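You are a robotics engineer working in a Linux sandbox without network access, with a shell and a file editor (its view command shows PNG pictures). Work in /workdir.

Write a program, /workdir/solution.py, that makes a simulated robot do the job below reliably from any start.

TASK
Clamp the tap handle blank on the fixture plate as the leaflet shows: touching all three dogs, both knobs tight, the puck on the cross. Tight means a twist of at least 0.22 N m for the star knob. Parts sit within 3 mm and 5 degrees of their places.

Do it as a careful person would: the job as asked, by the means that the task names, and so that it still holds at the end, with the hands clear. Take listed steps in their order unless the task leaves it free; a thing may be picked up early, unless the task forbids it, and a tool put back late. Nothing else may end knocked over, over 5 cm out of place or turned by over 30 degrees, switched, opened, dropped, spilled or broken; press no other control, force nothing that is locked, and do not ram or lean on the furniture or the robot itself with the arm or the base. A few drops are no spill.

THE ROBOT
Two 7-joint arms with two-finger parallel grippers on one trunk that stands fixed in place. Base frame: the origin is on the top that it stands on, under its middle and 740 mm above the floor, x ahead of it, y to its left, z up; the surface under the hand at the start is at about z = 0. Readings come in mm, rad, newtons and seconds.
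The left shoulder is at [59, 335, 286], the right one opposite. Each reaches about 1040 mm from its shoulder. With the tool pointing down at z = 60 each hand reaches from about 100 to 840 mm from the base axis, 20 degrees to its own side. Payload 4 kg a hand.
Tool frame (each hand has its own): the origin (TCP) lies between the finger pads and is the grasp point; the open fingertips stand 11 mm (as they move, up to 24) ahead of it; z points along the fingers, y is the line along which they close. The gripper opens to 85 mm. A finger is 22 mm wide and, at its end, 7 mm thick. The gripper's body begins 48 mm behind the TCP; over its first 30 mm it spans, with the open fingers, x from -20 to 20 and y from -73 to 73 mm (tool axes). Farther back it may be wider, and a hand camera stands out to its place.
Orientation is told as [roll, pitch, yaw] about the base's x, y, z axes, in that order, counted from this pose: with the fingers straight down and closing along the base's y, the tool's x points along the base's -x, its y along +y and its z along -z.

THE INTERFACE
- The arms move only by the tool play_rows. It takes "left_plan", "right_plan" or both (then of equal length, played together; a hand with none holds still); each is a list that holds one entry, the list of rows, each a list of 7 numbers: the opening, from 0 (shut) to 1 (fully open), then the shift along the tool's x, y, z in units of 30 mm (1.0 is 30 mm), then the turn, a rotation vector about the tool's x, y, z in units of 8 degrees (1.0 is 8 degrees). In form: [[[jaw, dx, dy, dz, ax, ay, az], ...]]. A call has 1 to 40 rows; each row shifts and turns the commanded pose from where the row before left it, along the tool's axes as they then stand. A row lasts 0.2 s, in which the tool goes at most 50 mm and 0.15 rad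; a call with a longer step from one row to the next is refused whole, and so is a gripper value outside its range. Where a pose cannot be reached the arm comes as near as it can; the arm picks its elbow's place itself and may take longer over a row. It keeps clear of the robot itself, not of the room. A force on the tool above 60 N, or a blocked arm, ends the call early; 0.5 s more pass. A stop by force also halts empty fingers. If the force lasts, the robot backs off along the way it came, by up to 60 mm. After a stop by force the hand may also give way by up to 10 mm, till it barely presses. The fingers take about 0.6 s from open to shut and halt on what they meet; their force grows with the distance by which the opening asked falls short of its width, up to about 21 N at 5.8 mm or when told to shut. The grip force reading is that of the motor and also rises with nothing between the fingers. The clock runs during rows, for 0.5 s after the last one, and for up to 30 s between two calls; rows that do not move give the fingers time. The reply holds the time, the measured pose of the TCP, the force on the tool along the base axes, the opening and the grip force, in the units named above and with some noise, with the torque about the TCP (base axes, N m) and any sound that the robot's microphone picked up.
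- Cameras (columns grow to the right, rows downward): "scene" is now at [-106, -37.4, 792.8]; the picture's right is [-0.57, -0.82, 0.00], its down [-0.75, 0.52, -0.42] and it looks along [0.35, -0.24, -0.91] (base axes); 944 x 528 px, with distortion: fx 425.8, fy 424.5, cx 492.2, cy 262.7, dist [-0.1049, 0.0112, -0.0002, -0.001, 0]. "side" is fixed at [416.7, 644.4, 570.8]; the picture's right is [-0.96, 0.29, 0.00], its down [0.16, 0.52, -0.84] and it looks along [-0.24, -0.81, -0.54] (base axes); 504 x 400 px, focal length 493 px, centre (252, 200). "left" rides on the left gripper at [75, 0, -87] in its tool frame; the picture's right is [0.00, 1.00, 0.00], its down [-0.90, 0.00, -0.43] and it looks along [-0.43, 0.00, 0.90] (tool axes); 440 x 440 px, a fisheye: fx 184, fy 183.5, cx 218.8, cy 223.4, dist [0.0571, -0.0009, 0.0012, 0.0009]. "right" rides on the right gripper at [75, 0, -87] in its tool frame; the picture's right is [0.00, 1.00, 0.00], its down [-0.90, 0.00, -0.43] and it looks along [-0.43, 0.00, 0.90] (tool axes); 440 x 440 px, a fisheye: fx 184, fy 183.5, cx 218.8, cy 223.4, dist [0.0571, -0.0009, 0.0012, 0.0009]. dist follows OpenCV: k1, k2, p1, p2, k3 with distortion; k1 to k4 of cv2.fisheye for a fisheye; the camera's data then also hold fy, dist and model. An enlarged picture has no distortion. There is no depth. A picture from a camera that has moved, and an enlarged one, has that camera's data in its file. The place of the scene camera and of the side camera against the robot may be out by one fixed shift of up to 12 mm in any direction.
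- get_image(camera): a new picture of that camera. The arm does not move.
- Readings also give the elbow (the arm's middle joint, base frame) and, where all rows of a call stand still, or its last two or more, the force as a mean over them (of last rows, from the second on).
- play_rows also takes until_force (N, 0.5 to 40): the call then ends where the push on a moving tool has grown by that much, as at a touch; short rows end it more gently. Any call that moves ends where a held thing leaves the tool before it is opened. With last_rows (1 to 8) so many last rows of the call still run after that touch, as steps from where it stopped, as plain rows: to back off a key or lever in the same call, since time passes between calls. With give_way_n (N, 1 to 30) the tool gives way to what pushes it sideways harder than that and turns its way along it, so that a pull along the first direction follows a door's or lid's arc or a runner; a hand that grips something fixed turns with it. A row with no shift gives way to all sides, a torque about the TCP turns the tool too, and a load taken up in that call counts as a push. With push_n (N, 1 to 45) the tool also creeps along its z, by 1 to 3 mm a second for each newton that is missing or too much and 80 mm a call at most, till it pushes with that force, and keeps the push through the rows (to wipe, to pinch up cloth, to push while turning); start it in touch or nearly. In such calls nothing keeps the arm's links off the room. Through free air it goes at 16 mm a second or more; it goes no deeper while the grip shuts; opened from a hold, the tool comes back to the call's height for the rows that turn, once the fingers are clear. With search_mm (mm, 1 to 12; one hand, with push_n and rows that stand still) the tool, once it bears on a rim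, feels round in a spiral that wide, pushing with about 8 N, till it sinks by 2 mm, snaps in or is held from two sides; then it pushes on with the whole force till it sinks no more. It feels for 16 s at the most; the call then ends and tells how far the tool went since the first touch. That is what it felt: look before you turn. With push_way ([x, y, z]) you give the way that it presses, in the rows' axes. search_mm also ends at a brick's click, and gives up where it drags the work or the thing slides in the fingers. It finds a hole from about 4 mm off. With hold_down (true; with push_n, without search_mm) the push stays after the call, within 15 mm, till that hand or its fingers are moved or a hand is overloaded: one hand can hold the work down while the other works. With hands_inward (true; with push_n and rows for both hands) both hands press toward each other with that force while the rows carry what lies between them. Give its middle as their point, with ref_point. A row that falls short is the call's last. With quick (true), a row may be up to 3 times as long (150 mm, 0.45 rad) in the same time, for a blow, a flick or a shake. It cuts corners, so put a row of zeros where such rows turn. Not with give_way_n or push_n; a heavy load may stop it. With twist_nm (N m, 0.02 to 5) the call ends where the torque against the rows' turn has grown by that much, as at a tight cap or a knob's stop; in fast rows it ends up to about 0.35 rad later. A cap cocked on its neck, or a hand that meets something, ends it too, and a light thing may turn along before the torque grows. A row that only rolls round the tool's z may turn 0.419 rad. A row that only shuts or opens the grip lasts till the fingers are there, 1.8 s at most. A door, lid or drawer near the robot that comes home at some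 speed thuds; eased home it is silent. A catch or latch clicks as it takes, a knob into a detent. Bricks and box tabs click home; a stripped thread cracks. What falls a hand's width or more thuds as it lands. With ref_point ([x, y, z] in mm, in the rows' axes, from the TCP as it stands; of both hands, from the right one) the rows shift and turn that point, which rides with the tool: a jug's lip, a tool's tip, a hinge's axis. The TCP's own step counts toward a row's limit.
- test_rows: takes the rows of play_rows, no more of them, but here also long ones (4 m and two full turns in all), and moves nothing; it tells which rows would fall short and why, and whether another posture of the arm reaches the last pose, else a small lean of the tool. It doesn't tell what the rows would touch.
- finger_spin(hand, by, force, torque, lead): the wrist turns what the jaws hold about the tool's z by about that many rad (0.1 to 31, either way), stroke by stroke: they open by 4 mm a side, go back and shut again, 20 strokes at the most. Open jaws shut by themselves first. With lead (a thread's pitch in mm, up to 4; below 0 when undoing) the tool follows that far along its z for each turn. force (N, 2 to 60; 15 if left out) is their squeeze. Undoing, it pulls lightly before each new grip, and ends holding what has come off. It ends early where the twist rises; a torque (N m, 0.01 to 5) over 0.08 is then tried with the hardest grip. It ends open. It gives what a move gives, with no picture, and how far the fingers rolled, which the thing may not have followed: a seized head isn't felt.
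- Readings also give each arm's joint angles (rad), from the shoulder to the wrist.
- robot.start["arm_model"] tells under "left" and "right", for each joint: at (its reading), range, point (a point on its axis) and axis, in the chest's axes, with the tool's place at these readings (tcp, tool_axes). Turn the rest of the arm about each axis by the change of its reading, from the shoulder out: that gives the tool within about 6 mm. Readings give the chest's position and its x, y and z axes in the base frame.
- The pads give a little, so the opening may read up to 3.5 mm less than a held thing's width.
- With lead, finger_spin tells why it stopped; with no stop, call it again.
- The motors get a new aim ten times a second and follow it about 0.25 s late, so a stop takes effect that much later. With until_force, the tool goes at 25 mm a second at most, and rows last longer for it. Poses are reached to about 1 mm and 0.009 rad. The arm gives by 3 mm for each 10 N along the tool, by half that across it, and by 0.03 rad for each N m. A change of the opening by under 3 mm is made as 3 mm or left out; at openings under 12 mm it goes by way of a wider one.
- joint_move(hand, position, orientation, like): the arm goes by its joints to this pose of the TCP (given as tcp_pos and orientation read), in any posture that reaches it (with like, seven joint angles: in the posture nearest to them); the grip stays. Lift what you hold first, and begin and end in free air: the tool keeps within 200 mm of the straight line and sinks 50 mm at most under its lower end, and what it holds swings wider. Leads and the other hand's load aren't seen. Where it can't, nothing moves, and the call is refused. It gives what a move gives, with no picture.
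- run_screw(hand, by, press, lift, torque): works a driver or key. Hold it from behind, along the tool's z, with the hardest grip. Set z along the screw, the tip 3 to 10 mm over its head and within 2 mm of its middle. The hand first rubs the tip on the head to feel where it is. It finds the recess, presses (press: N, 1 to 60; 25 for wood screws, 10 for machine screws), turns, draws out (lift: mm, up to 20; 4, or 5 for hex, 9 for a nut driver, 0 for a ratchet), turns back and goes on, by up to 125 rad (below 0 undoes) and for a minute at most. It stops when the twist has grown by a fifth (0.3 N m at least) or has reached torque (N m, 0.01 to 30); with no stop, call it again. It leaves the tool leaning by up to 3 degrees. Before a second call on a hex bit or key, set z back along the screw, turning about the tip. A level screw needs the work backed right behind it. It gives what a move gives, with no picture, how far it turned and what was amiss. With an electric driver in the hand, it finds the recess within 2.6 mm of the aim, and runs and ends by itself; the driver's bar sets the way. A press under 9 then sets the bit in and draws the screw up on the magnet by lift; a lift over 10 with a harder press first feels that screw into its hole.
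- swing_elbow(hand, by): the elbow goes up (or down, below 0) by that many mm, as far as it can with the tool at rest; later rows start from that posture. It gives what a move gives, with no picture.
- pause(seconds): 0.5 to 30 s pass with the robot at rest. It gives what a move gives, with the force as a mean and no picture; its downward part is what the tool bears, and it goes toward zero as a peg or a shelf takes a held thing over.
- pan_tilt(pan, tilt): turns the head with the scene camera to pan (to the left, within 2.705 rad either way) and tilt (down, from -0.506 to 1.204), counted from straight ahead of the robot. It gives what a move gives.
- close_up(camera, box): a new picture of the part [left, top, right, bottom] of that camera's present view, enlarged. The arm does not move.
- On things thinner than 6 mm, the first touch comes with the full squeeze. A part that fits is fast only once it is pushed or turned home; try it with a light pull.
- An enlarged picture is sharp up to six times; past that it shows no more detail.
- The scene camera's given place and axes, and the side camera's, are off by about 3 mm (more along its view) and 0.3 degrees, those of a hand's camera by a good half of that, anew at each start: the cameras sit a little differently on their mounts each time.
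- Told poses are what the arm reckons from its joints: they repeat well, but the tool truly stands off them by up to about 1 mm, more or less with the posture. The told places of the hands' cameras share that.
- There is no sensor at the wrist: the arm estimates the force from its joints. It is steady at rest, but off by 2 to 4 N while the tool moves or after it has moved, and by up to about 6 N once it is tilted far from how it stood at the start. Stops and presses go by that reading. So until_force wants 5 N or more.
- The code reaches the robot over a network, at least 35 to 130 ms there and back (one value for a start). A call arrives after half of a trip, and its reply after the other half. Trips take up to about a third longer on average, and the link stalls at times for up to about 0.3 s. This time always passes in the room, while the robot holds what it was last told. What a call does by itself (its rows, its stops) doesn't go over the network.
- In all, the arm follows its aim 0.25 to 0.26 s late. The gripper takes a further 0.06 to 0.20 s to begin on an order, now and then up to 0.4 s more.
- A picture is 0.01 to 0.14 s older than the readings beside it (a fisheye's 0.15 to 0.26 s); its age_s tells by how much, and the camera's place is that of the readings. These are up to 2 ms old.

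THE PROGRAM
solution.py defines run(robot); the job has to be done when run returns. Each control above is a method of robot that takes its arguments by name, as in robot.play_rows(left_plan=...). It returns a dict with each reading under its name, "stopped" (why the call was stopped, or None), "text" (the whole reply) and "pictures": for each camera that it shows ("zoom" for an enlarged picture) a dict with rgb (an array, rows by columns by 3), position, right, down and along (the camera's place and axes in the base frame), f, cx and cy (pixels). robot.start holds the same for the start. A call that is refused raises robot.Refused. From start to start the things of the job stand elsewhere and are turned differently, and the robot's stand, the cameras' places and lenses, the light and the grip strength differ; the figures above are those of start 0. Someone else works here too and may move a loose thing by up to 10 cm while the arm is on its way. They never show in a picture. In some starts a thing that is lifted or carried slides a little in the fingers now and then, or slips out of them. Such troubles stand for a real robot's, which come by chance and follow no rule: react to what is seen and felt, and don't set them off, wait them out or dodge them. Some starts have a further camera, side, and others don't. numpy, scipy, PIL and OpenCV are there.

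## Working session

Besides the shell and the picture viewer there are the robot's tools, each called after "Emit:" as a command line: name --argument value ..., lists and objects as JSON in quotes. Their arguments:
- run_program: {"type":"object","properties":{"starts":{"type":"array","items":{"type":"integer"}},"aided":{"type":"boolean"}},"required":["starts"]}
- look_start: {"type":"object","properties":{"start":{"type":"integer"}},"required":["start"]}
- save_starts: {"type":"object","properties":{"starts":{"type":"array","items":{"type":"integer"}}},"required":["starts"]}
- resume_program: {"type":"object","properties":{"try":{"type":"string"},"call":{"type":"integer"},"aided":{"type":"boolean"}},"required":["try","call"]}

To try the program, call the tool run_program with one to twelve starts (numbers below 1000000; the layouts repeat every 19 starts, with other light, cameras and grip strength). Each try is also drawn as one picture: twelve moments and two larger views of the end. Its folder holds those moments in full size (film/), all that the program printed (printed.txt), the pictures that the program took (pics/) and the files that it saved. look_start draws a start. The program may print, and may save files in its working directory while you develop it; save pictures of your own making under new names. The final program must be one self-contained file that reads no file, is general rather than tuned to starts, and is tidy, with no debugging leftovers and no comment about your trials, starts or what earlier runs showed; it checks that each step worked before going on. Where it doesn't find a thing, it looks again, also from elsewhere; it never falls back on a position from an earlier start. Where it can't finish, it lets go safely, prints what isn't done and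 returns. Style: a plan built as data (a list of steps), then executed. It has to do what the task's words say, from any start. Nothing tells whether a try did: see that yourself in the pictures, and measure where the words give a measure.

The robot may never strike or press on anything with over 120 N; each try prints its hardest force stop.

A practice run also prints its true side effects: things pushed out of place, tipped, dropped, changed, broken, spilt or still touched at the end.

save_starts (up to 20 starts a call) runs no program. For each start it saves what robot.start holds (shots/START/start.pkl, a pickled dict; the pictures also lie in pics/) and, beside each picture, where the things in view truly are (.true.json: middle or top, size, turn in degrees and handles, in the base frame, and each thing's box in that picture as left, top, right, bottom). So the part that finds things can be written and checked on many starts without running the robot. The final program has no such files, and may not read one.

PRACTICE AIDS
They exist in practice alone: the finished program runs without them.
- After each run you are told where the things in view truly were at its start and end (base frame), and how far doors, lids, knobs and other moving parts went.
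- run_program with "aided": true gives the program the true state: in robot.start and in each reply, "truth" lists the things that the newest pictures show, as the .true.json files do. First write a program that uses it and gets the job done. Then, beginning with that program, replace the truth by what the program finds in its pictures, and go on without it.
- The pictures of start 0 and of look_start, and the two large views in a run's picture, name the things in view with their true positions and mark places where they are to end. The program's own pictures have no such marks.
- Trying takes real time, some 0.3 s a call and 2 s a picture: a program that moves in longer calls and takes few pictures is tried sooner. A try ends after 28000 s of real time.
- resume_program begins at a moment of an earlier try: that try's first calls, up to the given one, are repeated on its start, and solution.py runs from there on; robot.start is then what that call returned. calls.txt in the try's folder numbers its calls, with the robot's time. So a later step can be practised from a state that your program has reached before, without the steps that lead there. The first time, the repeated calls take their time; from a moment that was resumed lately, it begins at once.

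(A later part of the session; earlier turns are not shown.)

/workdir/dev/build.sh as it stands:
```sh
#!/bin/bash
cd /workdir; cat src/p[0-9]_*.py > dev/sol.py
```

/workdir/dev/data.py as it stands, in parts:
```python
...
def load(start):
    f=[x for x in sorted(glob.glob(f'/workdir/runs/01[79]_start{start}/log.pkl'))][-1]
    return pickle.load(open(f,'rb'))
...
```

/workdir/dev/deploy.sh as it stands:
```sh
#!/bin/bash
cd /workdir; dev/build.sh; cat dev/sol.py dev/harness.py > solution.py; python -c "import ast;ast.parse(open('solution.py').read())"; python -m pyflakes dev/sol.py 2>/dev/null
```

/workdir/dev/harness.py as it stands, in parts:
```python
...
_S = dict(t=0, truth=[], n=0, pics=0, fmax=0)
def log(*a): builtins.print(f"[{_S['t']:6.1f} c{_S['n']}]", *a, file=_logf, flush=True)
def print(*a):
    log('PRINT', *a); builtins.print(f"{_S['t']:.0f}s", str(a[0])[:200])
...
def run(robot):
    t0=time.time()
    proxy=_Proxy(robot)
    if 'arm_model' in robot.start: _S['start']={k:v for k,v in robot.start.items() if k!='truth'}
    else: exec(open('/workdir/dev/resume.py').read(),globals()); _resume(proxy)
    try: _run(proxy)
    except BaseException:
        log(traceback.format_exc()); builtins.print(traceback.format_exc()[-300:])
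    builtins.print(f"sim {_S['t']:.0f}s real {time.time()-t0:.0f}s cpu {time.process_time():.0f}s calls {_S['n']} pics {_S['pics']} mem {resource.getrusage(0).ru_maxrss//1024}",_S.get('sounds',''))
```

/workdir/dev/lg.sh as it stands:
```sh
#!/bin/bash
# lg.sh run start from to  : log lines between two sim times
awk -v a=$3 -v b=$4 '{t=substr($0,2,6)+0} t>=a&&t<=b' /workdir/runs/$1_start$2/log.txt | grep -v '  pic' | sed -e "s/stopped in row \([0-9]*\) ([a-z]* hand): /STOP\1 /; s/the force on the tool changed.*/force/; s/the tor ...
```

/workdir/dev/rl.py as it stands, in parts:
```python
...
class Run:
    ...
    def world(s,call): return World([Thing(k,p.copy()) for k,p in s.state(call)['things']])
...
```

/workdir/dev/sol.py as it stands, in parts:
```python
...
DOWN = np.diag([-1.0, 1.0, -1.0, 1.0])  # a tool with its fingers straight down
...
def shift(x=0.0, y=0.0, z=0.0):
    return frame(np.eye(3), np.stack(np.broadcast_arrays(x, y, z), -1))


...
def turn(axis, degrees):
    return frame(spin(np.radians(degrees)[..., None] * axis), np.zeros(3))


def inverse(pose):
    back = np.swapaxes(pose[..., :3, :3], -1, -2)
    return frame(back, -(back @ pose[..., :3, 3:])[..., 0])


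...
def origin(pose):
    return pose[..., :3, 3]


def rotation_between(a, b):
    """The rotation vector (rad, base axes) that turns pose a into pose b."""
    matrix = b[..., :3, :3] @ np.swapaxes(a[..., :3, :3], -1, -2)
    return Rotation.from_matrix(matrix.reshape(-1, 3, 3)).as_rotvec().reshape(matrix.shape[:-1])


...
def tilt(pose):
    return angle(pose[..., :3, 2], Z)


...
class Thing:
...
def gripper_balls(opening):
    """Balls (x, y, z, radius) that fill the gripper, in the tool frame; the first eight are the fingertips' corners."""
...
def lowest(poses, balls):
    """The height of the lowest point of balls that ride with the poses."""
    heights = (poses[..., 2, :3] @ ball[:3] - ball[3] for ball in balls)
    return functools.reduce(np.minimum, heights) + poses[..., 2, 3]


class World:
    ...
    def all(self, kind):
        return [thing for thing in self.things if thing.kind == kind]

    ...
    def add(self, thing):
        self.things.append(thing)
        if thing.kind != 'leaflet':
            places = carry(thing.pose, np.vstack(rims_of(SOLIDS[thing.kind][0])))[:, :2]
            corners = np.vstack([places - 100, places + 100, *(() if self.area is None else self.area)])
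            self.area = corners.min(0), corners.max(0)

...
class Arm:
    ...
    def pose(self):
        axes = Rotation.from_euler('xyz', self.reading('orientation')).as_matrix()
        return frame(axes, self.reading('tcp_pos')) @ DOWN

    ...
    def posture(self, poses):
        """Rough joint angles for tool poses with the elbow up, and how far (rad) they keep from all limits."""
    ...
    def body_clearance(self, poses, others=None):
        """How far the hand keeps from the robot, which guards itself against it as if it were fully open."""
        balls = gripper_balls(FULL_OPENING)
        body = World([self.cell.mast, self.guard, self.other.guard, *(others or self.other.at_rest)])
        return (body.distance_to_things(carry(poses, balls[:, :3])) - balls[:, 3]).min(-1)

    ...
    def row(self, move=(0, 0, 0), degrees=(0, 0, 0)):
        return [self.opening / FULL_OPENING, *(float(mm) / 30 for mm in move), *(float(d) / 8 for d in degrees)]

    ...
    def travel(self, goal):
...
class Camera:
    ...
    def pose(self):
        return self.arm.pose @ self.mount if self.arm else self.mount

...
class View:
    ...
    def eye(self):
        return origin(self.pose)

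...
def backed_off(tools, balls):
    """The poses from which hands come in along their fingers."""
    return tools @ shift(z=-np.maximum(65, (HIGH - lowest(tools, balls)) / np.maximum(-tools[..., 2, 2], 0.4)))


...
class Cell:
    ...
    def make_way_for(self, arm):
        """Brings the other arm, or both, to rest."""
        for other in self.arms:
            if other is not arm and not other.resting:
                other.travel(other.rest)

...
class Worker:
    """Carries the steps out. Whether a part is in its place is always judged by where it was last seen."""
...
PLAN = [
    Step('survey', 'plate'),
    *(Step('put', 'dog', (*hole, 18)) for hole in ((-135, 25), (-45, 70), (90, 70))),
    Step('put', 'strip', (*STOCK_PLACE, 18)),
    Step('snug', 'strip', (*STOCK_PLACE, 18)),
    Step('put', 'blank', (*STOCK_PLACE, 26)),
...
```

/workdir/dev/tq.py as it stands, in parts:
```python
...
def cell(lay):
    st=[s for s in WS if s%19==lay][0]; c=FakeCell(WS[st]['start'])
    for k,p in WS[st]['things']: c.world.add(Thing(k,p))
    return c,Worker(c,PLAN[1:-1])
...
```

```bash
cd /workdir; bash dev/lg.sh 040 135 405 570 250 | grep -vE "^\[[0-9. ]+c[0-9]+\] +identify" | cut -c1-250 | head -110
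```

```text
[405.3 c265] R 6 jaw 0 UF6 -> [161.3 -8.7 59.9] [0.5 -15.1 -179.9] F [1. -1.5 -0.2] Tz -0.15 w 21.6 j [0.9 0.6 -0.2 2.1 -0.2 0.6 -0.9] STOP3 force
[406.8 c266] R 5 jaw 0 UF6 -> [161.2 -9.1 47.5] [-0.2 -15.1 -179.7] F [1.7 -0.3 2.3] Tz -0.08 w 21.6 j [0.9 0.6 -0.2 2.1 -0.3 0.6 -0.8] STOP5 force
[406.8 c266] LOWER left 0.4 plate moved [1. 0.6] -0.04
[406.8 c266] SEAT True post err [1.1 1. 0.7] trueT1 yaw-164.0
[407.8 c267] R 1 jaw 31 -> [161.2 -9.1 47.4] [-0.2 -15.1 -179.7] F [1.7 0.1 1.8] Tz -0.09 w 31.3 j [0.9 0.6 -0.2 2.1 -0.3 0.6 -0.8] 
[408.9 c268] R 3 jaw 31 -> [179.1 -9.1 113.9] [0. -15. -179.8] F [2.6 -0.3 -0.3] Tz -0.13 w 31.3 j [0.9 0.5 -0.1 2. -0.2 0.8 -0.9] 
[408.9 c268] INSPECT post [157.1 -9.1 27.7] T0.0 h-179.8 {'expected': np.True_}
[410.7 c269] R 6 jaw 31 -> [138.7 -18.4 127.4] [-0.2 -0.1 -150.] F [0.5 -0.2 1.3] Tz -0.19 w 31.3 j [1.2 0.3 -0.2 2.2 0.1 0.7 -0.9] 
[412.5 c271] R 6 jaw 31 -> [113.6 32.3 148.7] [3.7 -14.8 -120.5] F [-0.3 0.5 1.2] Tz -0.07 w 31.3 j [1.2 0.5 -0.3 1.8 0.1 1.1 -0.5] 
[412.5 c272] found post [155.7 -9.7 25.] T0.0 h-178.7 err [-0.3 0.3 -2.] trueT0 yaw-164.0 [0.74]
[412.5 c272] STEP put the post at (90, -65) cpu 35
[412.5 c272] PARK ['post [89.4 264. 11.] T90.0 h86.7']
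[412.5 c272] PICK left post [89.4 264. 11.] T90.0 h86.7 cost 15.7 width 45.4 lean 40 10 to [163.6 -76.3 29.]
[420.7 c273] R 24 jaw 31 -> [230. -625.8 333.7] [-0.1 -0.1 119.9] F [0.4 0.6 0.6] Tz -0.08 w 31.3 j [-0.5 0.1 0.6 1.7 -0. 1.4 0.1] 
[425.9 c274] L 23 jaw 54 -> [85.7 189.6 110.5] [-0.3 -40. 86.8] F [1.4 1.1 -0.5] Tz 0.09 w 54.4 j [1.4 0.6 -0.1 2.2 0.1 1.1 -0.] 
[425.9 c275] REVIEW post moved [0.1 0.7 0.] err [-0.4 0.7 -0.] trueT90 yaw-93.0 [0.73, 0.0] lost []
[425.9 c276] TEST left hand would fall short: row 4, 5 (row 4: the arm would meet the robot's body; short by 39.0 mm and 0.0 rad; no clear posture reaches the last pose from here; it does with the tool turned by [-0.17
[425.9 c276] CANNOT FOLLOW [89.2 258.2 28.2] [-0.2 -0.2]
[425.9 c276] PRINT Trouble with "put the post at (90, -65)": the left hand cannot get at the post this way
[425.9 c276] STEP put the post at (90, -65) cpu 38
[425.9 c276] PARK ['post [89.6 264.7 11.] T90.0 h86.8']
[425.9 c276] PICK left post [89.6 264.7 11.] T90.0 h86.8 cost 16.2 width 9.5 lean 45 0 to [163.7 -121.3 29.]
[432.4 c277] L 14 jaw 18 -> [105.6 157.1 116.2] [45. 0.3 -3.] F [2. -0.7 1.] Tz 0.26 w 18.5 j [1.1 0.7 -0.5 2. 0.3 1.3 1.3] 
[433.9 c278] SWING {'hand': 'left', 'by': 31.642294138775924} [1.4 0.7 -0.2 2. 0.2 1.2 1.5] [119.2 77.1 617.] [105.5 157.2 116.4] None
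[433.9 c279] REVIEW post moved [1.1 -0.8 0.] err [0.6 -0.1 -0.] trueT90 yaw-93.0 [0.65, 0.0] lost []
[439.1 c281] L 22 jaw 18 UF7.0 -> [111.3 228.8 44.9] [45. 0.2 -3.] F [1.3 -1.1 0.3] Tz 0.11 w 18.5 j [1.4 0.8 -0.1 2.3 0.2 0.9 1.5] 
[440.8 c282] L 6 jaw 18 UF7.0 -> [111.6 245.9 28.7] [45. 0.2 -3.5] F [-0.3 -1.1 -0.1] Tz 0.01 w 18.5 j [1.4 0.9 -0.1 2.3 0.3 0.8 1.5] 
[442.0 c283] L 1 jaw 0 -> [111.5 245.7 28.5] [44.9 -0.1 -3.5] F [1.6 -0.2 1.3] Tz 0.06 w 0.0 j [1.4 0.9 -0.1 2.3 0.3 0.8 1.5] 
[442.0 c283] PRINT Trouble with "put the post at (90, -65)": the fingers closed to 0 mm, which is not the width of the post
[442.9 c284] L 1 jaw 9 -> [111.5 245.7 28.5] [45. -0.1 -3.5] F [1.5 -0.3 1.3] Tz 0.06 w 10.1 j [1.4 0.9 -0.1 2.3 0.3 0.8 1.5] 
[444.3 c286] L 4 jaw 9 -> [106.1 160.8 113.4] [44.8 -0.1 -3.5] F [0.8 -2. 0.1] Tz -0.05 w 10.1 j [1.4 0.7 -0.2 2. 0.2 1.2 1.5] 
[444.3 c286] INSPECT post [90.6 263.9 11.] T90.0 h86.8 {'expected': True}
[446.1 c287] L 6 jaw 9 -> [134.6 187.4 161.] [29.7 -5. 28.9] F [1.7 -0.9 -0.5] Tz 0.08 w 10.1 j [1.1 0.3 -0. 2.2 0. 1.1 1.4] 
[451.8 c289] L 25 jaw 9 -> [136.6 192. 149.1] [-29.8 5. -151.5] F [2. -2.2 -0.8] Tz 0.05 w 10.1 j [1.7 0.4 0.7 2.2 -0.1 1.1 -1.4] 
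[451.8 c290] found post [91.9 273.5 11.] T90.0 h89.3 err [0.9 0.5 -0.] trueT90 yaw-91.0 [0.14]
[451.8 c290] STEP put the post at (90, -65) cpu 42
[451.8 c290] PARK ['post [91.9 273.5 11.] T90.0 h89.3']
[451.8 c290] PICK left post [91.9 273.5 11.] T90.0 h89.3 cost 17.7 width 9.5 lean 45 0 to [163.7 -121.3 29.]
[456.8 c291] L 6 jaw 18 -> [115.9 168.2 116.5] [-44.9 0.1 179.4] F [1.4 -0.9 0.5] Tz 0.25 w 18.9 j [1.8 0.7 0.5 2.1 -0.1 1.2 -1.2] 
[456.8 c292] REVIEW post moved [-0.9 0.1 0.] err [-0. 0.6 -0.] trueT90 yaw-91.0 [0.63] lost []
[461.9 c294] L 22 jaw 18 UF7.0 -> [115.7 239.1 45.6] [-44.9 0. 179.4] F [0.5 -0.2 1.2] Tz 0.06 w 18.9 j [1.7 0.8 0.4 2.3 -0.1 0.8 -1.2] 
[463.7 c295] L 6 jaw 18 UF7.0 -> [115.7 256.7 27.5] [-44.9 0. 179.4] F [0.8 -0.1 0.] Tz 0.06 w 18.9 j [1.7 0.9 0.4 2.4 -0.1 0.7 -1.1] 
[464.8 c296] L 1 jaw 0 -> [115.7 256.7 27.7] [-44.9 0. 179.4] F [0.9 0. 0.3] Tz 0.08 w 8.8 j [1.7 0.9 0.4 2.4 -0.1 0.7 -1.1] 
[466.4 c297] L 5 jaw 0 UF12 -> [115.5 256.5 42.2] [-44.8 0. 179.4] F [1.3 1.5 -0.7] Tz 0.07 w 8.8 j [1.7 0.8 0.4 2.4 -0.1 0.7 -1.1] 
[467.2 c298] SLIP time_s: 467.2
[467.2 c298] L 3 jaw 0 -> [115.4 256.2 114.6] [-44.4 0. 179.5] F [-0.3 1.3 1.1] Tz 0.04 w 0.0 j [1.8 0.6 0.5 2.4 -0. 1. -1.2] STOP3 the held thing left the tool; the commanded pose is now the measured one 
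[467.2 c298] PRINT Trouble with "put the post at (90, -65)": the post slipped out of the fingers
[468.2 c299] L 1 jaw 9 -> [115.5 256.2 114.3] [-44.5 0. 179.4] F [0.1 1.5 -0.7] Tz 0.06 w 10.1 j [1.8 0.6 0.5 2.4 -0. 1. -1.2] 
[468.2 c299] INSPECT post [90.6 272.8 97.8] T90.0 h89.5 {'expected': True}
[470.0 c300] L 6 jaw 9 -> [110.6 214.9 197.5] [-29.6 3.6 -150.8] F [2.1 0.9 1.1] Tz 0.22 w 10.1 j [1.8 0.2 0.7 2.3 -0.1 1.3 -1.5] 
[471.6 c302] L 5 jaw 9 -> [25.8 164.6 180.] [-24.9 17.7 -124.1] F [2.6 -0.2 0.9] Tz 0.08 w 10.1 j [2. 0.3 0.7 2.2 -0.3 1.2 -2.2] 
[471.6 c303] NOT found
[471.6 c303] HANDVIEW [83.9 272.9 20.] 135.55634918610406
[473.6 c304] L 4 jaw 9 -> [129.7 194.8 158.4] [-24.7 17.5 -123.9] F [0.6 0.4 0.9] Tz 0.0 w 10.1 j [1.7 0.4 0.8 2.2 -0.1 1.1 -1.9] 
[473.6 c305] INSPECT post [112.2 287.7 26.6] T95.0 h75.0 {}
[476.3 c306] L 3 jaw 9 -> [148.1 185.7 121.4] [-29. 6.8 -121.4] F [0.3 -0.4 0.3] Tz 0.05 w 10.1 j [1.4 0.5 0.7 2.3 -0.3 1.1 -1.5] 
[479.0 c308] L 10 jaw 9 -> [262.8 310. 143.2] [-4.5 14.6 -60.9] F [2.2 -1.7 2.3] Tz -0.06 w 10.1 j [1.2 0.4 1.2 2.3 -0.2 0.9 -1.9] 
[479.0 c309] found post [106.2 292.7 11.] T90.0 h-20.1 err [1.2 0.7 -0.] trueT90 yaw-20.0 [0.18]
[479.0 c309] STEP put the post at (90, -65) cpu 47
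[479.0 c309] PARK ['post [106.2 292.7 11.] T90.0 h-20.1']
[479.0 c309] PICK right post [106.2 292.7 11.] T90.0 h-20.1 cost 9.6 width 45.4 lean 25 10 to [163.7 -121.3 29.]
[486.1 c310] L 14 jaw 9 -> [228.5 624.6 336.7] [0.4 0.2 -119.9] F [2.2 -1.6 2.2] Tz 0.13 w 10.1 j [-0.4 0.1 0.7 1.7 -0.1 1.4 0.1] 
[492.3 c311] R 28 jaw 54 -> [155.5 274.4 110.1] [0. -25.1 160.1] F [2.8 -0.2 -0.5] Tz 0.0 w 54.4 j [1.1 0.9 -0.2 1.2 -0.3 1.1 -1.4] 
[492.3 c312] REVIEW post moved [-1.4 0.6 0.] err [-0. 1.2 -0.] trueT90 yaw-22.0 [0.72] lost []
[492.3 c313] TEST right hand would fall short: row 3, 4, 5 (row 3: the arm would meet the robot's body; short by 5.0 mm and 0.0 rad; no clear posture reaches the last pose from here; it does with the tool turned by [0.
[492.3 c313] CANNOT FOLLOW [117.6 288.1 26.] [2.1 2.1]
[492.3 c313] PRINT Trouble with "put the post at (90, -65)": the right hand cannot get at the post this way
[492.3 c313] STEP put the post at (90, -65) cpu 50
[492.3 c313] PARK ['post [105. 293.2 11.] T90.0 h-22.3']
[492.3 c313] PRINT Trouble with "put the post at (90, -65)": there is no way to take the post
[492.3 c313] INSPECT post [105. 293.2 11.] T90.0 h-22.3 {'expected': True}
[499.6 c314] R 28 jaw 54 -> [227.3 -625.2 336.6] [0. 0.1 119.6] F [1. 0. 1.4] Tz -0.12 w 54.4 j [-0.5 0.1 0.6 1.7 -0. 1.4 0.1] 
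[505.3 c315] L 26 jaw 9 -> [187.9 247.7 163.5] [29.3 -7.7 57.8] F [2.4 -2.9 0.4] Tz 0.07 w 10.1 j [0.4 0.3 -0.3 2.2 0.1 1.1 1.3] 
[508.0 c317] L 10 jaw 9 -> [58.9 127.7 202.8] [10.8 10.7 1.2] F [3.8 -1.9 -0.1] Tz 0.02 w 10.1 j [0.6 0.1 -0.8 2.2 -0.1 1.1 1.8] 
[508.0 c318] found post [105.3 292.5 11.] T90.0 h-21.7 err [0.3 0.5 -0.] trueT90 yaw-22.0 [0.68]
[508.0 c318] STEP put the post at (90, -65) cpu 51
[508.0 c318] PARK ['post [105.3 292.5 11.] T90.0 h-21.7']
[508.0 c318] PRINT Trouble with "put the post at (90, -65)": there is no way to take the post
[508.0 c318] INSPECT post [105.3 292.5 11.] T90.0 h-21.7 {'expected': True}
[510.5 c319] L 6 jaw 9 -> [197.4 228.4 128.3] [22.8 20. 5.5] F [2. -0.9 -0.3] Tz 0.02 w 10.1 j [0.4 0.5 -0.5 2.2 0.2 1.1 2.1] 
[512.4 c321] L 6 jaw 9 -> [58.3 134.8 204.5] [11.5 9.2 6.2] F [1.8 -0.9 1.7] Tz -0.01 w 10.1 j [0.7 0.1 -0.7 2.2 -0.1 1.1 1.7] 
[512.4 c322] found post [105.3 292.3 11.] T90.0 h-21.2 err [0.3 0.3 -0.] trueT90 yaw-22.0 [0.68]
[512.4 c322] STEP put the post at (90, -65) cpu 52
[512.4 c322] PARK ['post [105.3 292.3 11.] T90.0 h-21.2']
[512.4 c322] PRINT Trouble with "put the post at (90, -65)": there is no way to take the post
[512.4 c322] INSPECT post [105.3 292.3 11.] T90.0 h-21.2 {'expected': True}
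[514.9 c323] L 6 jaw 9 -> [197.3 234.2 131.3] [24.6 18.1 10.4] F [1.1 -2.7 0.5] Tz -0.3 w 10.1 j [0.4 0.4 -0.4 2.2 0.2 1.1 2.1] 
[516.8 c325] L 6 jaw 9 -> [57.4 140.8 205.6] [12.6 8.1 11.] F [2.2 -1.4 0.3] Tz 0.14 w 10.1 j [0.7 0.1 -0.6 2.2 -0.1 1.1 1.7] 
[516.8 c326] found post [105.5 292.5 11.] T90.0 h-21.3 err [0.5 0.5 -0.] trueT90 yaw-22.0 [0.68]
[516.8 c326] STEP put the post at (90, -65) cpu 53
[516.8 c326] PARK ['post [105.5 292.5 11.] T90.0 h-21.3']
[516.8 c326] PRINT Trouble with "put the post at (90, -65)": there is no way to take the post
[516.8 c326] INSPECT post [105.5 292.5 11.] T90.0 h-21.3 {'expected': True}
[519.4 c327] L 6 jaw 9 -> [196.4 240.6 132.5] [25.6 16.3 14.8] F [2.5 -1.4 2.2] Tz 0.13 w 10.1 j [0.4 0.4 -0.4 2.2 0.2 1.1 2.] 
[521.2 c329] L 6 jaw 9 -> [59.4 126.3 203.3] [10.7 10.4 0.8] F [3.1 -0.6 0.5] Tz 0.18 w 10.1 j [0.7 0.1 -0.7 2.2 -0.1 1.1 1.8] 
[521.2 c330] found post [105.5 292.8 11.] T90.0 h-21.3 err [0.5 0.8 -0.] trueT90 yaw-22.0 [0.69]
[521.2 c330] STEP put the post at (90, -65) cpu 54
[521.2 c330] PARK ['post [105.5 292.8 11.] T90.0 h-21.3']
[521.2 c330] PRINT Trouble with "put the post at (90, -65)": there is no way to take the post
[521.2 c330] INSPECT post [105.5 292.8 11.] T90.0 h-21.3 {'expected': True}
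[523.9 c331] L 6 jaw 9 -> [197.3 229. 128.2] [22.6 20.7 5.] F [2.2 -2.3 0.8] Tz -0.01 w 10.1 j [0.4 0.5 -0.4 2.2 0.2 1.1 2.2] 
[525.7 c333] L 6 jaw 9 -> [58.4 133.1 202.9] [11.6 9.3 5.9] F [0.3 -2.1 0.3] Tz 0.12 w 10.1 j [0.8 0.1 -0.6 2.2 -0.1 1.1 1.7] 
[525.7 c334] found post [105.3 292.6 11.] T90.0 h-21.4 err [0.3 0.6 -0.] trueT90 yaw-22.0 [0.68]
[525.7 c334] STEP put the post at (90, -65) cpu 55
[525.7 c334] PARK ['post [105.3 292.6 11.] T90.0 h-21.4']
[525.7 c334] PRINT Trouble with "put the post at (90, -65)": there is no way to take the post
[525.7 c334] INSPECT post [105.3 292.6 11.] T90.0 h-21.4 {'expected': True}
[528.3 c335] L 6 jaw 9 -> [198.2 235. 131.6] [24.3 18.6 10.] F [1.4 -2.1 -0.2] Tz -0.07 w 10.1 j [0.4 0.4 -0.3 2.2 0.2 1.1 2.2] 
[530.2 c337] L 6 jaw 9 -> [57.7 126.9 202.2] [10.8 10. 0.9] F [1.8 -1.3 1.8] Tz -0.01 w 10.1 j [0.8 0.1 -0.6 2.2 -0.1 1.1 1.8] 
[530.2 c338] found post [105.7 292.3 11.] T90.0 h-21.8 err [0.7 0.3 -0.] trueT90 yaw-22.0 [0.59]
```

```bash
cd /workdir; grep -h "TEST" runs/0{2,3,4}*/log.txt | cut -c1-200 | sed -e 's/hand would fall short//' | head -40; grep -E "PICK.*post.*T90" runs/*_start{2,21,40,59,78,97,116,135}/log.txt | cut -c6-200; sed -n 270,278p runs/040_start135/calls.txt | cut -c1-200
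```

```text
[ 425.9 c276]    TEST left : row 4, 5 (row 4: the arm would meet the robot's body; short by 39.0 mm and 0.0 rad; no clear posture reaches the last pose from here; it does with the
[ 492.3 c313]    TEST right : row 3, 4, 5 (row 3: the arm would meet the robot's body; short by 5.0 mm and 0.0 rad; no clear posture reaches the last pose from here; it does with 
[ 548.3 c342]    TEST right : row 3 (row 3: the arm would meet the robot's body; short by 6.0 mm and 0.0 rad; no clear posture reaches the last pose from here)
[ 561.9 c346]    TEST right : row 4 (row 4: the arm would meet the robot's body; short by 8.0 mm and 0.0 rad; no clear posture reaches the last pose from here; it does with the to
027_start78/log.txt:[ 429.3 c284]  PICK right post [ 90.4 262.9  12.1] T90.4 h80.0 cost 10.9 width 9.5 lean 15 15 to [ 162.6 -122.1   29. ]
027_start78/log.txt:[ 488.7 c307]  PICK right post [ 90.5 263.4   9.8] T90.1 h13.5 cost 19.2 width 9.5 lean 15 15 to [ 162.6 -122.1   29. ]
040_start135/log.txt:[ 412.5 c272]  PICK left post [ 89.4 264.   11. ] T90.0 h86.7 cost 15.7 width 45.4 lean 40 10 to [163.6 -76.3  29. ]
040_start135/log.txt:[ 425.9 c276]  PICK left post [ 89.6 264.7  11. ] T90.0 h86.8 cost 16.2 width 9.5 lean 45 0 to [ 163.7 -121.3   29. ]
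040_start135/log.txt:[ 451.8 c290]  PICK left post [ 91.9 273.5  11. ] T90.0 h89.3 cost 17.7 width 9.5 lean 45 0 to [ 163.7 -121.3   29. ]
040_start135/log.txt:[ 479.0 c309]  PICK right post [106.2 292.7  11. ] T90.0 h-20.1 cost 9.6 width 45.4 lean 25 10 to [ 163.7 -121.3   29. ]
040_start135/log.txt:[ 530.2 c338]  PICK right post [105.7 292.3  11. ] T90.0 h-21.8 cost 21.1 width 47.9 lean 30 15 to [ 163.7 -121.3   29. ]
040_start135/log.txt:[ 548.3 c342]  PICK right post [106.3 292.2  11. ] T90.0 h-22.2 cost 15.9 width 45.4 lean 48 18 to [ 168.4 -132.6   29. ]
270 410.7 s close_up
271 412.5 s play_rows
272 412.6 s close_up
273 420.7 s play_rows
274 425.9 s play_rows
275 425.9 s close_up
276 426.1 s test_rows
277 432.4 s play_rows
278 433.9 s swing_elbowgrep: runs/*_start2/log.txt: No such file or directory
```

View /workdir/runs/040_start135/film.png

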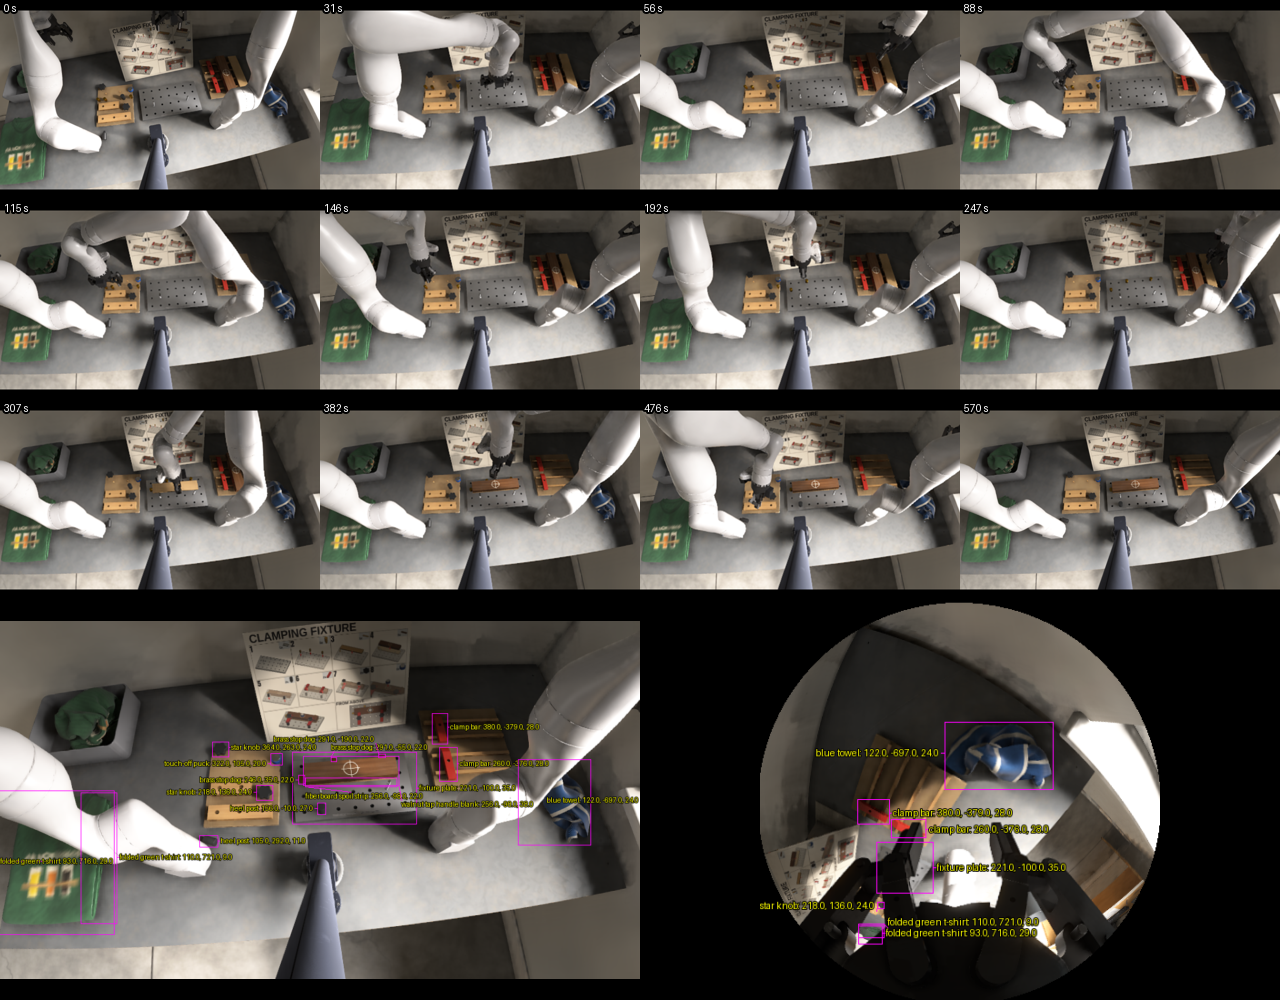

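```bash
cd /workdir; cat > dev/resume.py <<'E'
def _resume(proxy):
    folder,call=open('/workdir/dev/resume.txt').read().split()
    states=pickle.load(open(f'/workdir/runs/{folder}/states.pkl','rb'))
    key=min(states,key=lambda k:abs(k-int(call))); st=states[key]
    now=proxy.start; proxy.start=st['start']; _S['start']=st['start']; _S['n']=0
    init=Worker.__init__
    def patched(w,cell,plan):
        init(w,cell,plan)
        cell.reply=now
        for k,p in st['things']: cell.world.add(Thing(k,p))
        cell.world.area=st['area']; w.finished={PLAN[i] for i in st['fin']}
        for c,(m,corr) in zip((cell.arms[0].camera,cell.arms[1].camera,cell.scene),st['cams']): c.mount,c.correction=m,corr
        for a,o in zip(cell.arms,st['open']): a.opening=o
        log('RESUMED',folder,key)
        import os
        if os.path.exists('/workdir/dev/hook.py'): exec(open('/workdir/dev/hook.py').read(),globals()); _hook(w)
    Worker.__init__=patched
E
echo "040_start135 272" > dev/resume.txt
cat > dev/hook.py <<'E'
def _hook(w):
    import re
    c=w.cell; post=[t for t in w.world.all('post') if tilt(t.pose)>60][0]
    log('post axis',post.pose[:3,2],post.centre)
    out=[]
    for arm in c.arms:
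        c.make_way_for(arm); arm.opening=54
        h=shift(200,170,170)@turn(Z,87.)@DOWN
        arm.travel(h)
        for lean in (20,30,35,40,45,50,55,60):
          for flip in (0,180):
            T=shift(89.5,264,13)@turn(X,float(lean))@turn(Z,90.+flip)@DOWN@shift(z=-16)
            if arm.posture(T)[1]<-0.3: continue
            hv=backed_off(T,gripper_balls(54))
            base=arm.rows([hv],step=150,twist=25)
            def rel(poses,last):
                rows=[]
                for p in poses:
                    ch=inverse(last)@p; rows.append(arm.row(origin(ch),np.degrees(rotation_between(np.eye(4),ch)))); last=p
                return rows
            ps=[T@shift(z=-z) for z in (30,20,12,6,0)]+[shift(z=z)@T for z in (8,16,24,32,40,50,60,70,88)]
            t=c.robot.test_rows(**{arm.side+'_plan':[base+rel(ps,hv)]})['text']
            ps2=[T,shift(z=12)@T,shift(z=12)@hv]
            t2=c.robot.test_rows(**{arm.side+'_plan':[base+rel(ps2,hv)]})['text']
            log('PROBE',arm.side,lean,flip,'n',len(base),'model',arm.body_clearance(T).round(1),arm.posture(T)[1].round(2),'table',lowest(T,gripper_balls(54)).round(1),'|',t[:150],'|',t2[:100])
    raise SystemExit
E
bash dev/deploy.sh
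```

```text
(no output)
```

Emit:
resume_program --try "040_start135" --call 271 --aided true

```text
start 135: the program ran to its end; ended at 413 s after 0 calls; force stops 0; side effects: none; picture: runs/041_start135/film.png
truly, at the start (base frame, mm): fixture plate middle [220.0, -100.0, 35.0], turned -90.0 degrees; brass stop dog middle [284.0, 282.0, 30.0], turned 72.0 degrees; brass stop dog middle [279.0, 244.0, 30.0], turned 173.0 degrees; brass stop dog middle [269.0, 104.0, 30.0], turned -154.0 degrees; fiberboard spoil strip middle [315.0, -543.0, 26.0], turned -2.0 degrees; walnut tap handle blank middle [317.0, -456.0, 34.0], turned -2.0 degrees; touch-off puck middle [322.0, 105.0, 20.0], turned -11.0 degrees; heel post middle [90.0, 264.0, 11.0], turned -93.0 degrees; clamp bar middle [260.0, -376.0, 28.0], turned -92.0 degrees; heel post middle [271.0, 146.0, 35.0], turned -169.0 degrees; clamp bar middle [380.0, -379.0, 28.0], turned -92.0 degrees; star knob middle [364.0, 263.0, 24.0], turned -146.0 degrees; star knob middle [218.0, 136.0, 24.0], turned 83.0 degrees; fixture leaflet middle [497.0, -71.0, 133.0], turned -86.0 degrees; green t-shirt middle [498.0, 678.0, 48.0], its own corners (two of the hem, then the upper outer ends) [[592.0, 686.0, 7.0], [487.0, 659.0, 6.0], [578.0, 807.0, 16.0], [567.0, 618.0, 5.0]], the middle of its top edge [387.0, 710.0, 9.0], 12% lying open; shirt tub middle [490.0, 700.0, 43.0], turned -90.0 degrees
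truly, at the end (base frame, mm): fixture plate middle [221.0, -100.0, 35.0], turned -90.0 degrees; brass stop dog middle [291.0, -55.0, 22.0], turned -24.0 degrees; brass stop dog middle [246.0, 35.0, 22.0], turned 74.0 degrees; brass stop dog middle [291.0, -190.0, 22.0], turned 103.0 degrees; fiberboard spoil strip middle [256.0, -98.0, 22.0], turned 90.0 degrees; walnut tap handle blank middle [256.0, -98.0, 38.0], turned 90.0 degrees; touch-off puck middle [322.0, 105.0, 20.0], turned -11.0 degrees; heel post middle [90.0, 264.0, 11.0], turned -93.0 degrees; clamp bar middle [260.0, -376.0, 28.0], turned -92.0 degrees; heel post middle [156.0, -10.0, 27.0], turned -164.0 degrees; clamp bar middle [380.0, -379.0, 28.0], turned -92.0 degrees; star knob middle [364.0, 263.0, 24.0], turned -146.0 degrees; star knob middle [218.0, 136.0, 24.0], turned 83.0 degrees; pin board middle [250.0, 200.0, 14.0], turned -93.0 degrees; folded green t-shirt middle [93.0, 716.0, 29.0], turned -89.0 degrees; folded green t-shirt middle [110.0, 721.0, 9.0], turned -91.0 degrees
1983, in run
    worker = Worker(Cell(robot), PLAN)
                    ~~~~^^^^^^^
  File "solution.py", line 1266, in __init__
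    arm.camera = Camera(self, arm.side, robot.start['pictures'][arm.side], arm)
                                        ~~~~~~~~~~~~~~~~~~~~~~~^^^^^^^^^^
KeyError: 'left'

sim 0s real 0s cpu 1s calls 0 pics 0 mem 80
```

```bash
cd /workdir; sed -i "s/if 'arm_model' in robot.start: _S/if robot.start['time_s']<1: _S/" dev/harness.py; bash dev/deploy.sh; python - <<'E'
import pickle
s=pickle.load(open('/workdir/runs/040_start135/states.pkl','rb')); print(list(s)); print(s[272]['start']['pictures'].keys())
E
```

```text
[0, 75, 96, 119, 142, 164, 192, 194, 215, 242, 250, 272, 276, 290, 309, 313, 318, 322, 326, 330, 334, 338, 342]
dict_keys(['scene', 'right', 'left', 'side'])
```

Emit:
resume_program --try "040_start135" --call 271 --aided true

```text
start 135: the program ran to its end; ended at 435 s after 28 calls; force stops 0; side effects: none; picture: runs/042_start135/film.png
truly, at the start (base frame, mm): fixture plate middle [220.0, -100.0, 35.0], turned -90.0 degrees; brass stop dog middle [284.0, 282.0, 30.0], turned 72.0 degrees; brass stop dog middle [279.0, 244.0, 30.0], turned 173.0 degrees; brass stop dog middle [269.0, 104.0, 30.0], turned -154.0 degrees; fiberboard spoil strip middle [315.0, -543.0, 26.0], turned -2.0 degrees; walnut tap handle blank middle [317.0, -456.0, 34.0], turned -2.0 degrees; touch-off puck middle [322.0, 105.0, 20.0], turned -11.0 degrees; heel post middle [90.0, 264.0, 11.0], turned -93.0 degrees; clamp bar middle [260.0, -376.0, 28.0], turned -92.0 degrees; heel post middle [271.0, 146.0, 35.0], turned -169.0 degrees; clamp bar middle [380.0, -379.0, 28.0], turned -92.0 degrees; star knob middle [364.0, 263.0, 24.0], turned -146.0 degrees; star knob middle [218.0, 136.0, 24.0], turned 83.0 degrees; fixture leaflet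 middle [497.0, -71.0, 133.0], turned -86.0 degrees; green t-shirt middle [498.0, 678.0, 48.0], its own corners (two of the hem, then the upper outer ends) [[592.0, 686.0, 7.0], [487.0, 659.0, 6.0], [578.0, 807.0, 16.0], [567.0, 618.0, 5.0]], the middle of its top edge [387.0, 710.0, 9.0], 12% lying open; shirt tub middle [490.0, 700.0, 43.0], turned -90.0 degrees
truly, at the end (base frame, mm): fixture plate middle [221.0, -100.0, 35.0], turned -90.0 degrees; brass stop dog middle [291.0, -55.0, 22.0], turned -24.0 degrees; brass stop dog middle [246.0, 35.0, 22.0], turned 74.0 degrees; brass stop dog middle [291.0, -190.0, 22.0], turned 103.0 degrees; fiberboard spoil strip middle [256.0, -98.0, 22.0], turned 90.0 degrees; walnut tap handle blank middle [256.0, -98.0, 38.0], turned 90.0 degrees; touch-off puck middle [322.0, 105.0, 20.0], turned -11.0 degrees; heel post middle [90.0, 264.0, 11.0], turned -93.0 degrees; clamp bar middle [260.0, -376.0, 28.0], turned -92.0 degrees; heel post middle [156.0, -10.0, 27.0], turned -164.0 degrees; clamp bar middle [380.0, -379.0, 28.0], turned -92.0 degrees; star knob middle [364.0, 263.0, 24.0], turned -146.0 degrees; star knob middle [218.0, 136.0, 24.0], turned 83.0 degrees; pin board middle [250.0, 200.0, 14.0], turned -93.0 degrees; folded green t-shirt middle [93.0, 716.0, 29.0], turned -89.0 degrees; folded green t-shirt middle [110.0, 721.0, 9.0], turned -91.0 degrees
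Traceback (most recent call last):
  File "solution.py", line 2101, in run
    try: _run(proxy)
         ~~~~^^^^^^^
  File "solution.py", line 1983, in run
    worker = Worker(Cell(robot), PLAN)
  File "<string>", line 16, in patched
  File "<string>", line 26, in _hook
SystemExit

sim 435s real 38s cpu 1s calls 28 pics 0 mem 122
```

```bash
cd /workdir; grep -E "PROBE|axis|Error|line" runs/042_start135/log.txt | sed -e 's/hand would fall short//g; s/the arm would meet the robot.s body/BODY/g; s/no clear posture reaches the last pose from here//g' | cut -c14-260
```

```text
ost axis [-1.   0.1 -0. ] [ 82.7 264.4  11. ]
ROBE left 20 0 n 1 model -0.7 -0.2 table 5.7 | left : row 2, 3, 4, 5, 6, 7, 8, 9, 10, 11, 12, 13, 14, 15 (row 2: joint 4 at its end (1 is at the shoulder); short by 55.0 mm and | left : row 2, 3, 4 (row 2: joint 4 at its end (1 is at the shoulder)
ROBE left 20 180 n 8 model -39.5 -0.2 table 5.7 | left : row 8, 9, 10, 11, 12, 13, 14, 15, 16, 17, 18, 19, 20, 21, 22 (row 8: BODY; short by 11.0 mm | left : row 8, 9, 10, 11 (row 8: BODY; short by 1
ROBE left 30 0 n 2 model 4.7 -0.04 table 4.2 | left : row 5, 6, 7, 8 (row 5: joint 4 at its end (1 is at the shoulder); short by 5.0 mm and 0.0 rad; another posture of the arm  | left : row 3 (row 3: joint 4 at its end (1 is at the shoulder); shor
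PROBE left 30 180 n 8 model -20.1 -0.29 table 4.2 | left : row 11, 12, 13, 14, 15, 16, 17, 18, 19, 20, 21, 22 (row 11: BODY; short by 8.0 mm and 0.0 r | left : row 9, 10 (row 9: BODY; short by 20.0 mm 
PROBE left 35 0 n 2 model 5.6 0.04 table 3.6 | every row is in reach | every row is in reach
PROBE left 40 0 n 2 model 6.6 0.11 table 3.0 | every row is in reach | every row is in reach
PROBE left 45 0 n 2 model 7.6 0.18 table 2.5 | every row is in reach | every row is in reach
PROBE left 50 0 n 2 model 8.6 0.25 table -0.0 | every row is in reach | every row is in reach
PROBE left 55 0 n 3 model 0.6 0.32 table -12.5 | every row is in reach | every row is in reach
PROBE left 60 0 n 3 model -16.7 0.39 table -24.9 | every row is in reach | every row is in reach
PROBE right 20 0 n 1 model -0.7 -0.2 table 5.7 | right : row 7, 8, 9, 10, 11, 13, 14, 15 (row 7: BODY; short by 5.0 mm and 0.0 rad; no clear postur | right : row 3 (row 3: BODY; short by 7.0 mm and 
PROBE right 20 180 n 8 model -39.5 0.01 table 5.7 | right : row 3, 4, 5, 6, 7, 8, 9, 10, 11, 12, 13, 14, 15, 16, 17, 18, 19, 20, 21, 22 (row 3: BODY;  | right : row 3, 4, 5, 6, 7, 8, 9, 10, 11 (row 3: the arm would meet the robot's 
ion.py", line 2101, in run
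ion.py", line 1983, in run
ng>", line 16, in patched
ng>", line 26, in _hook
```

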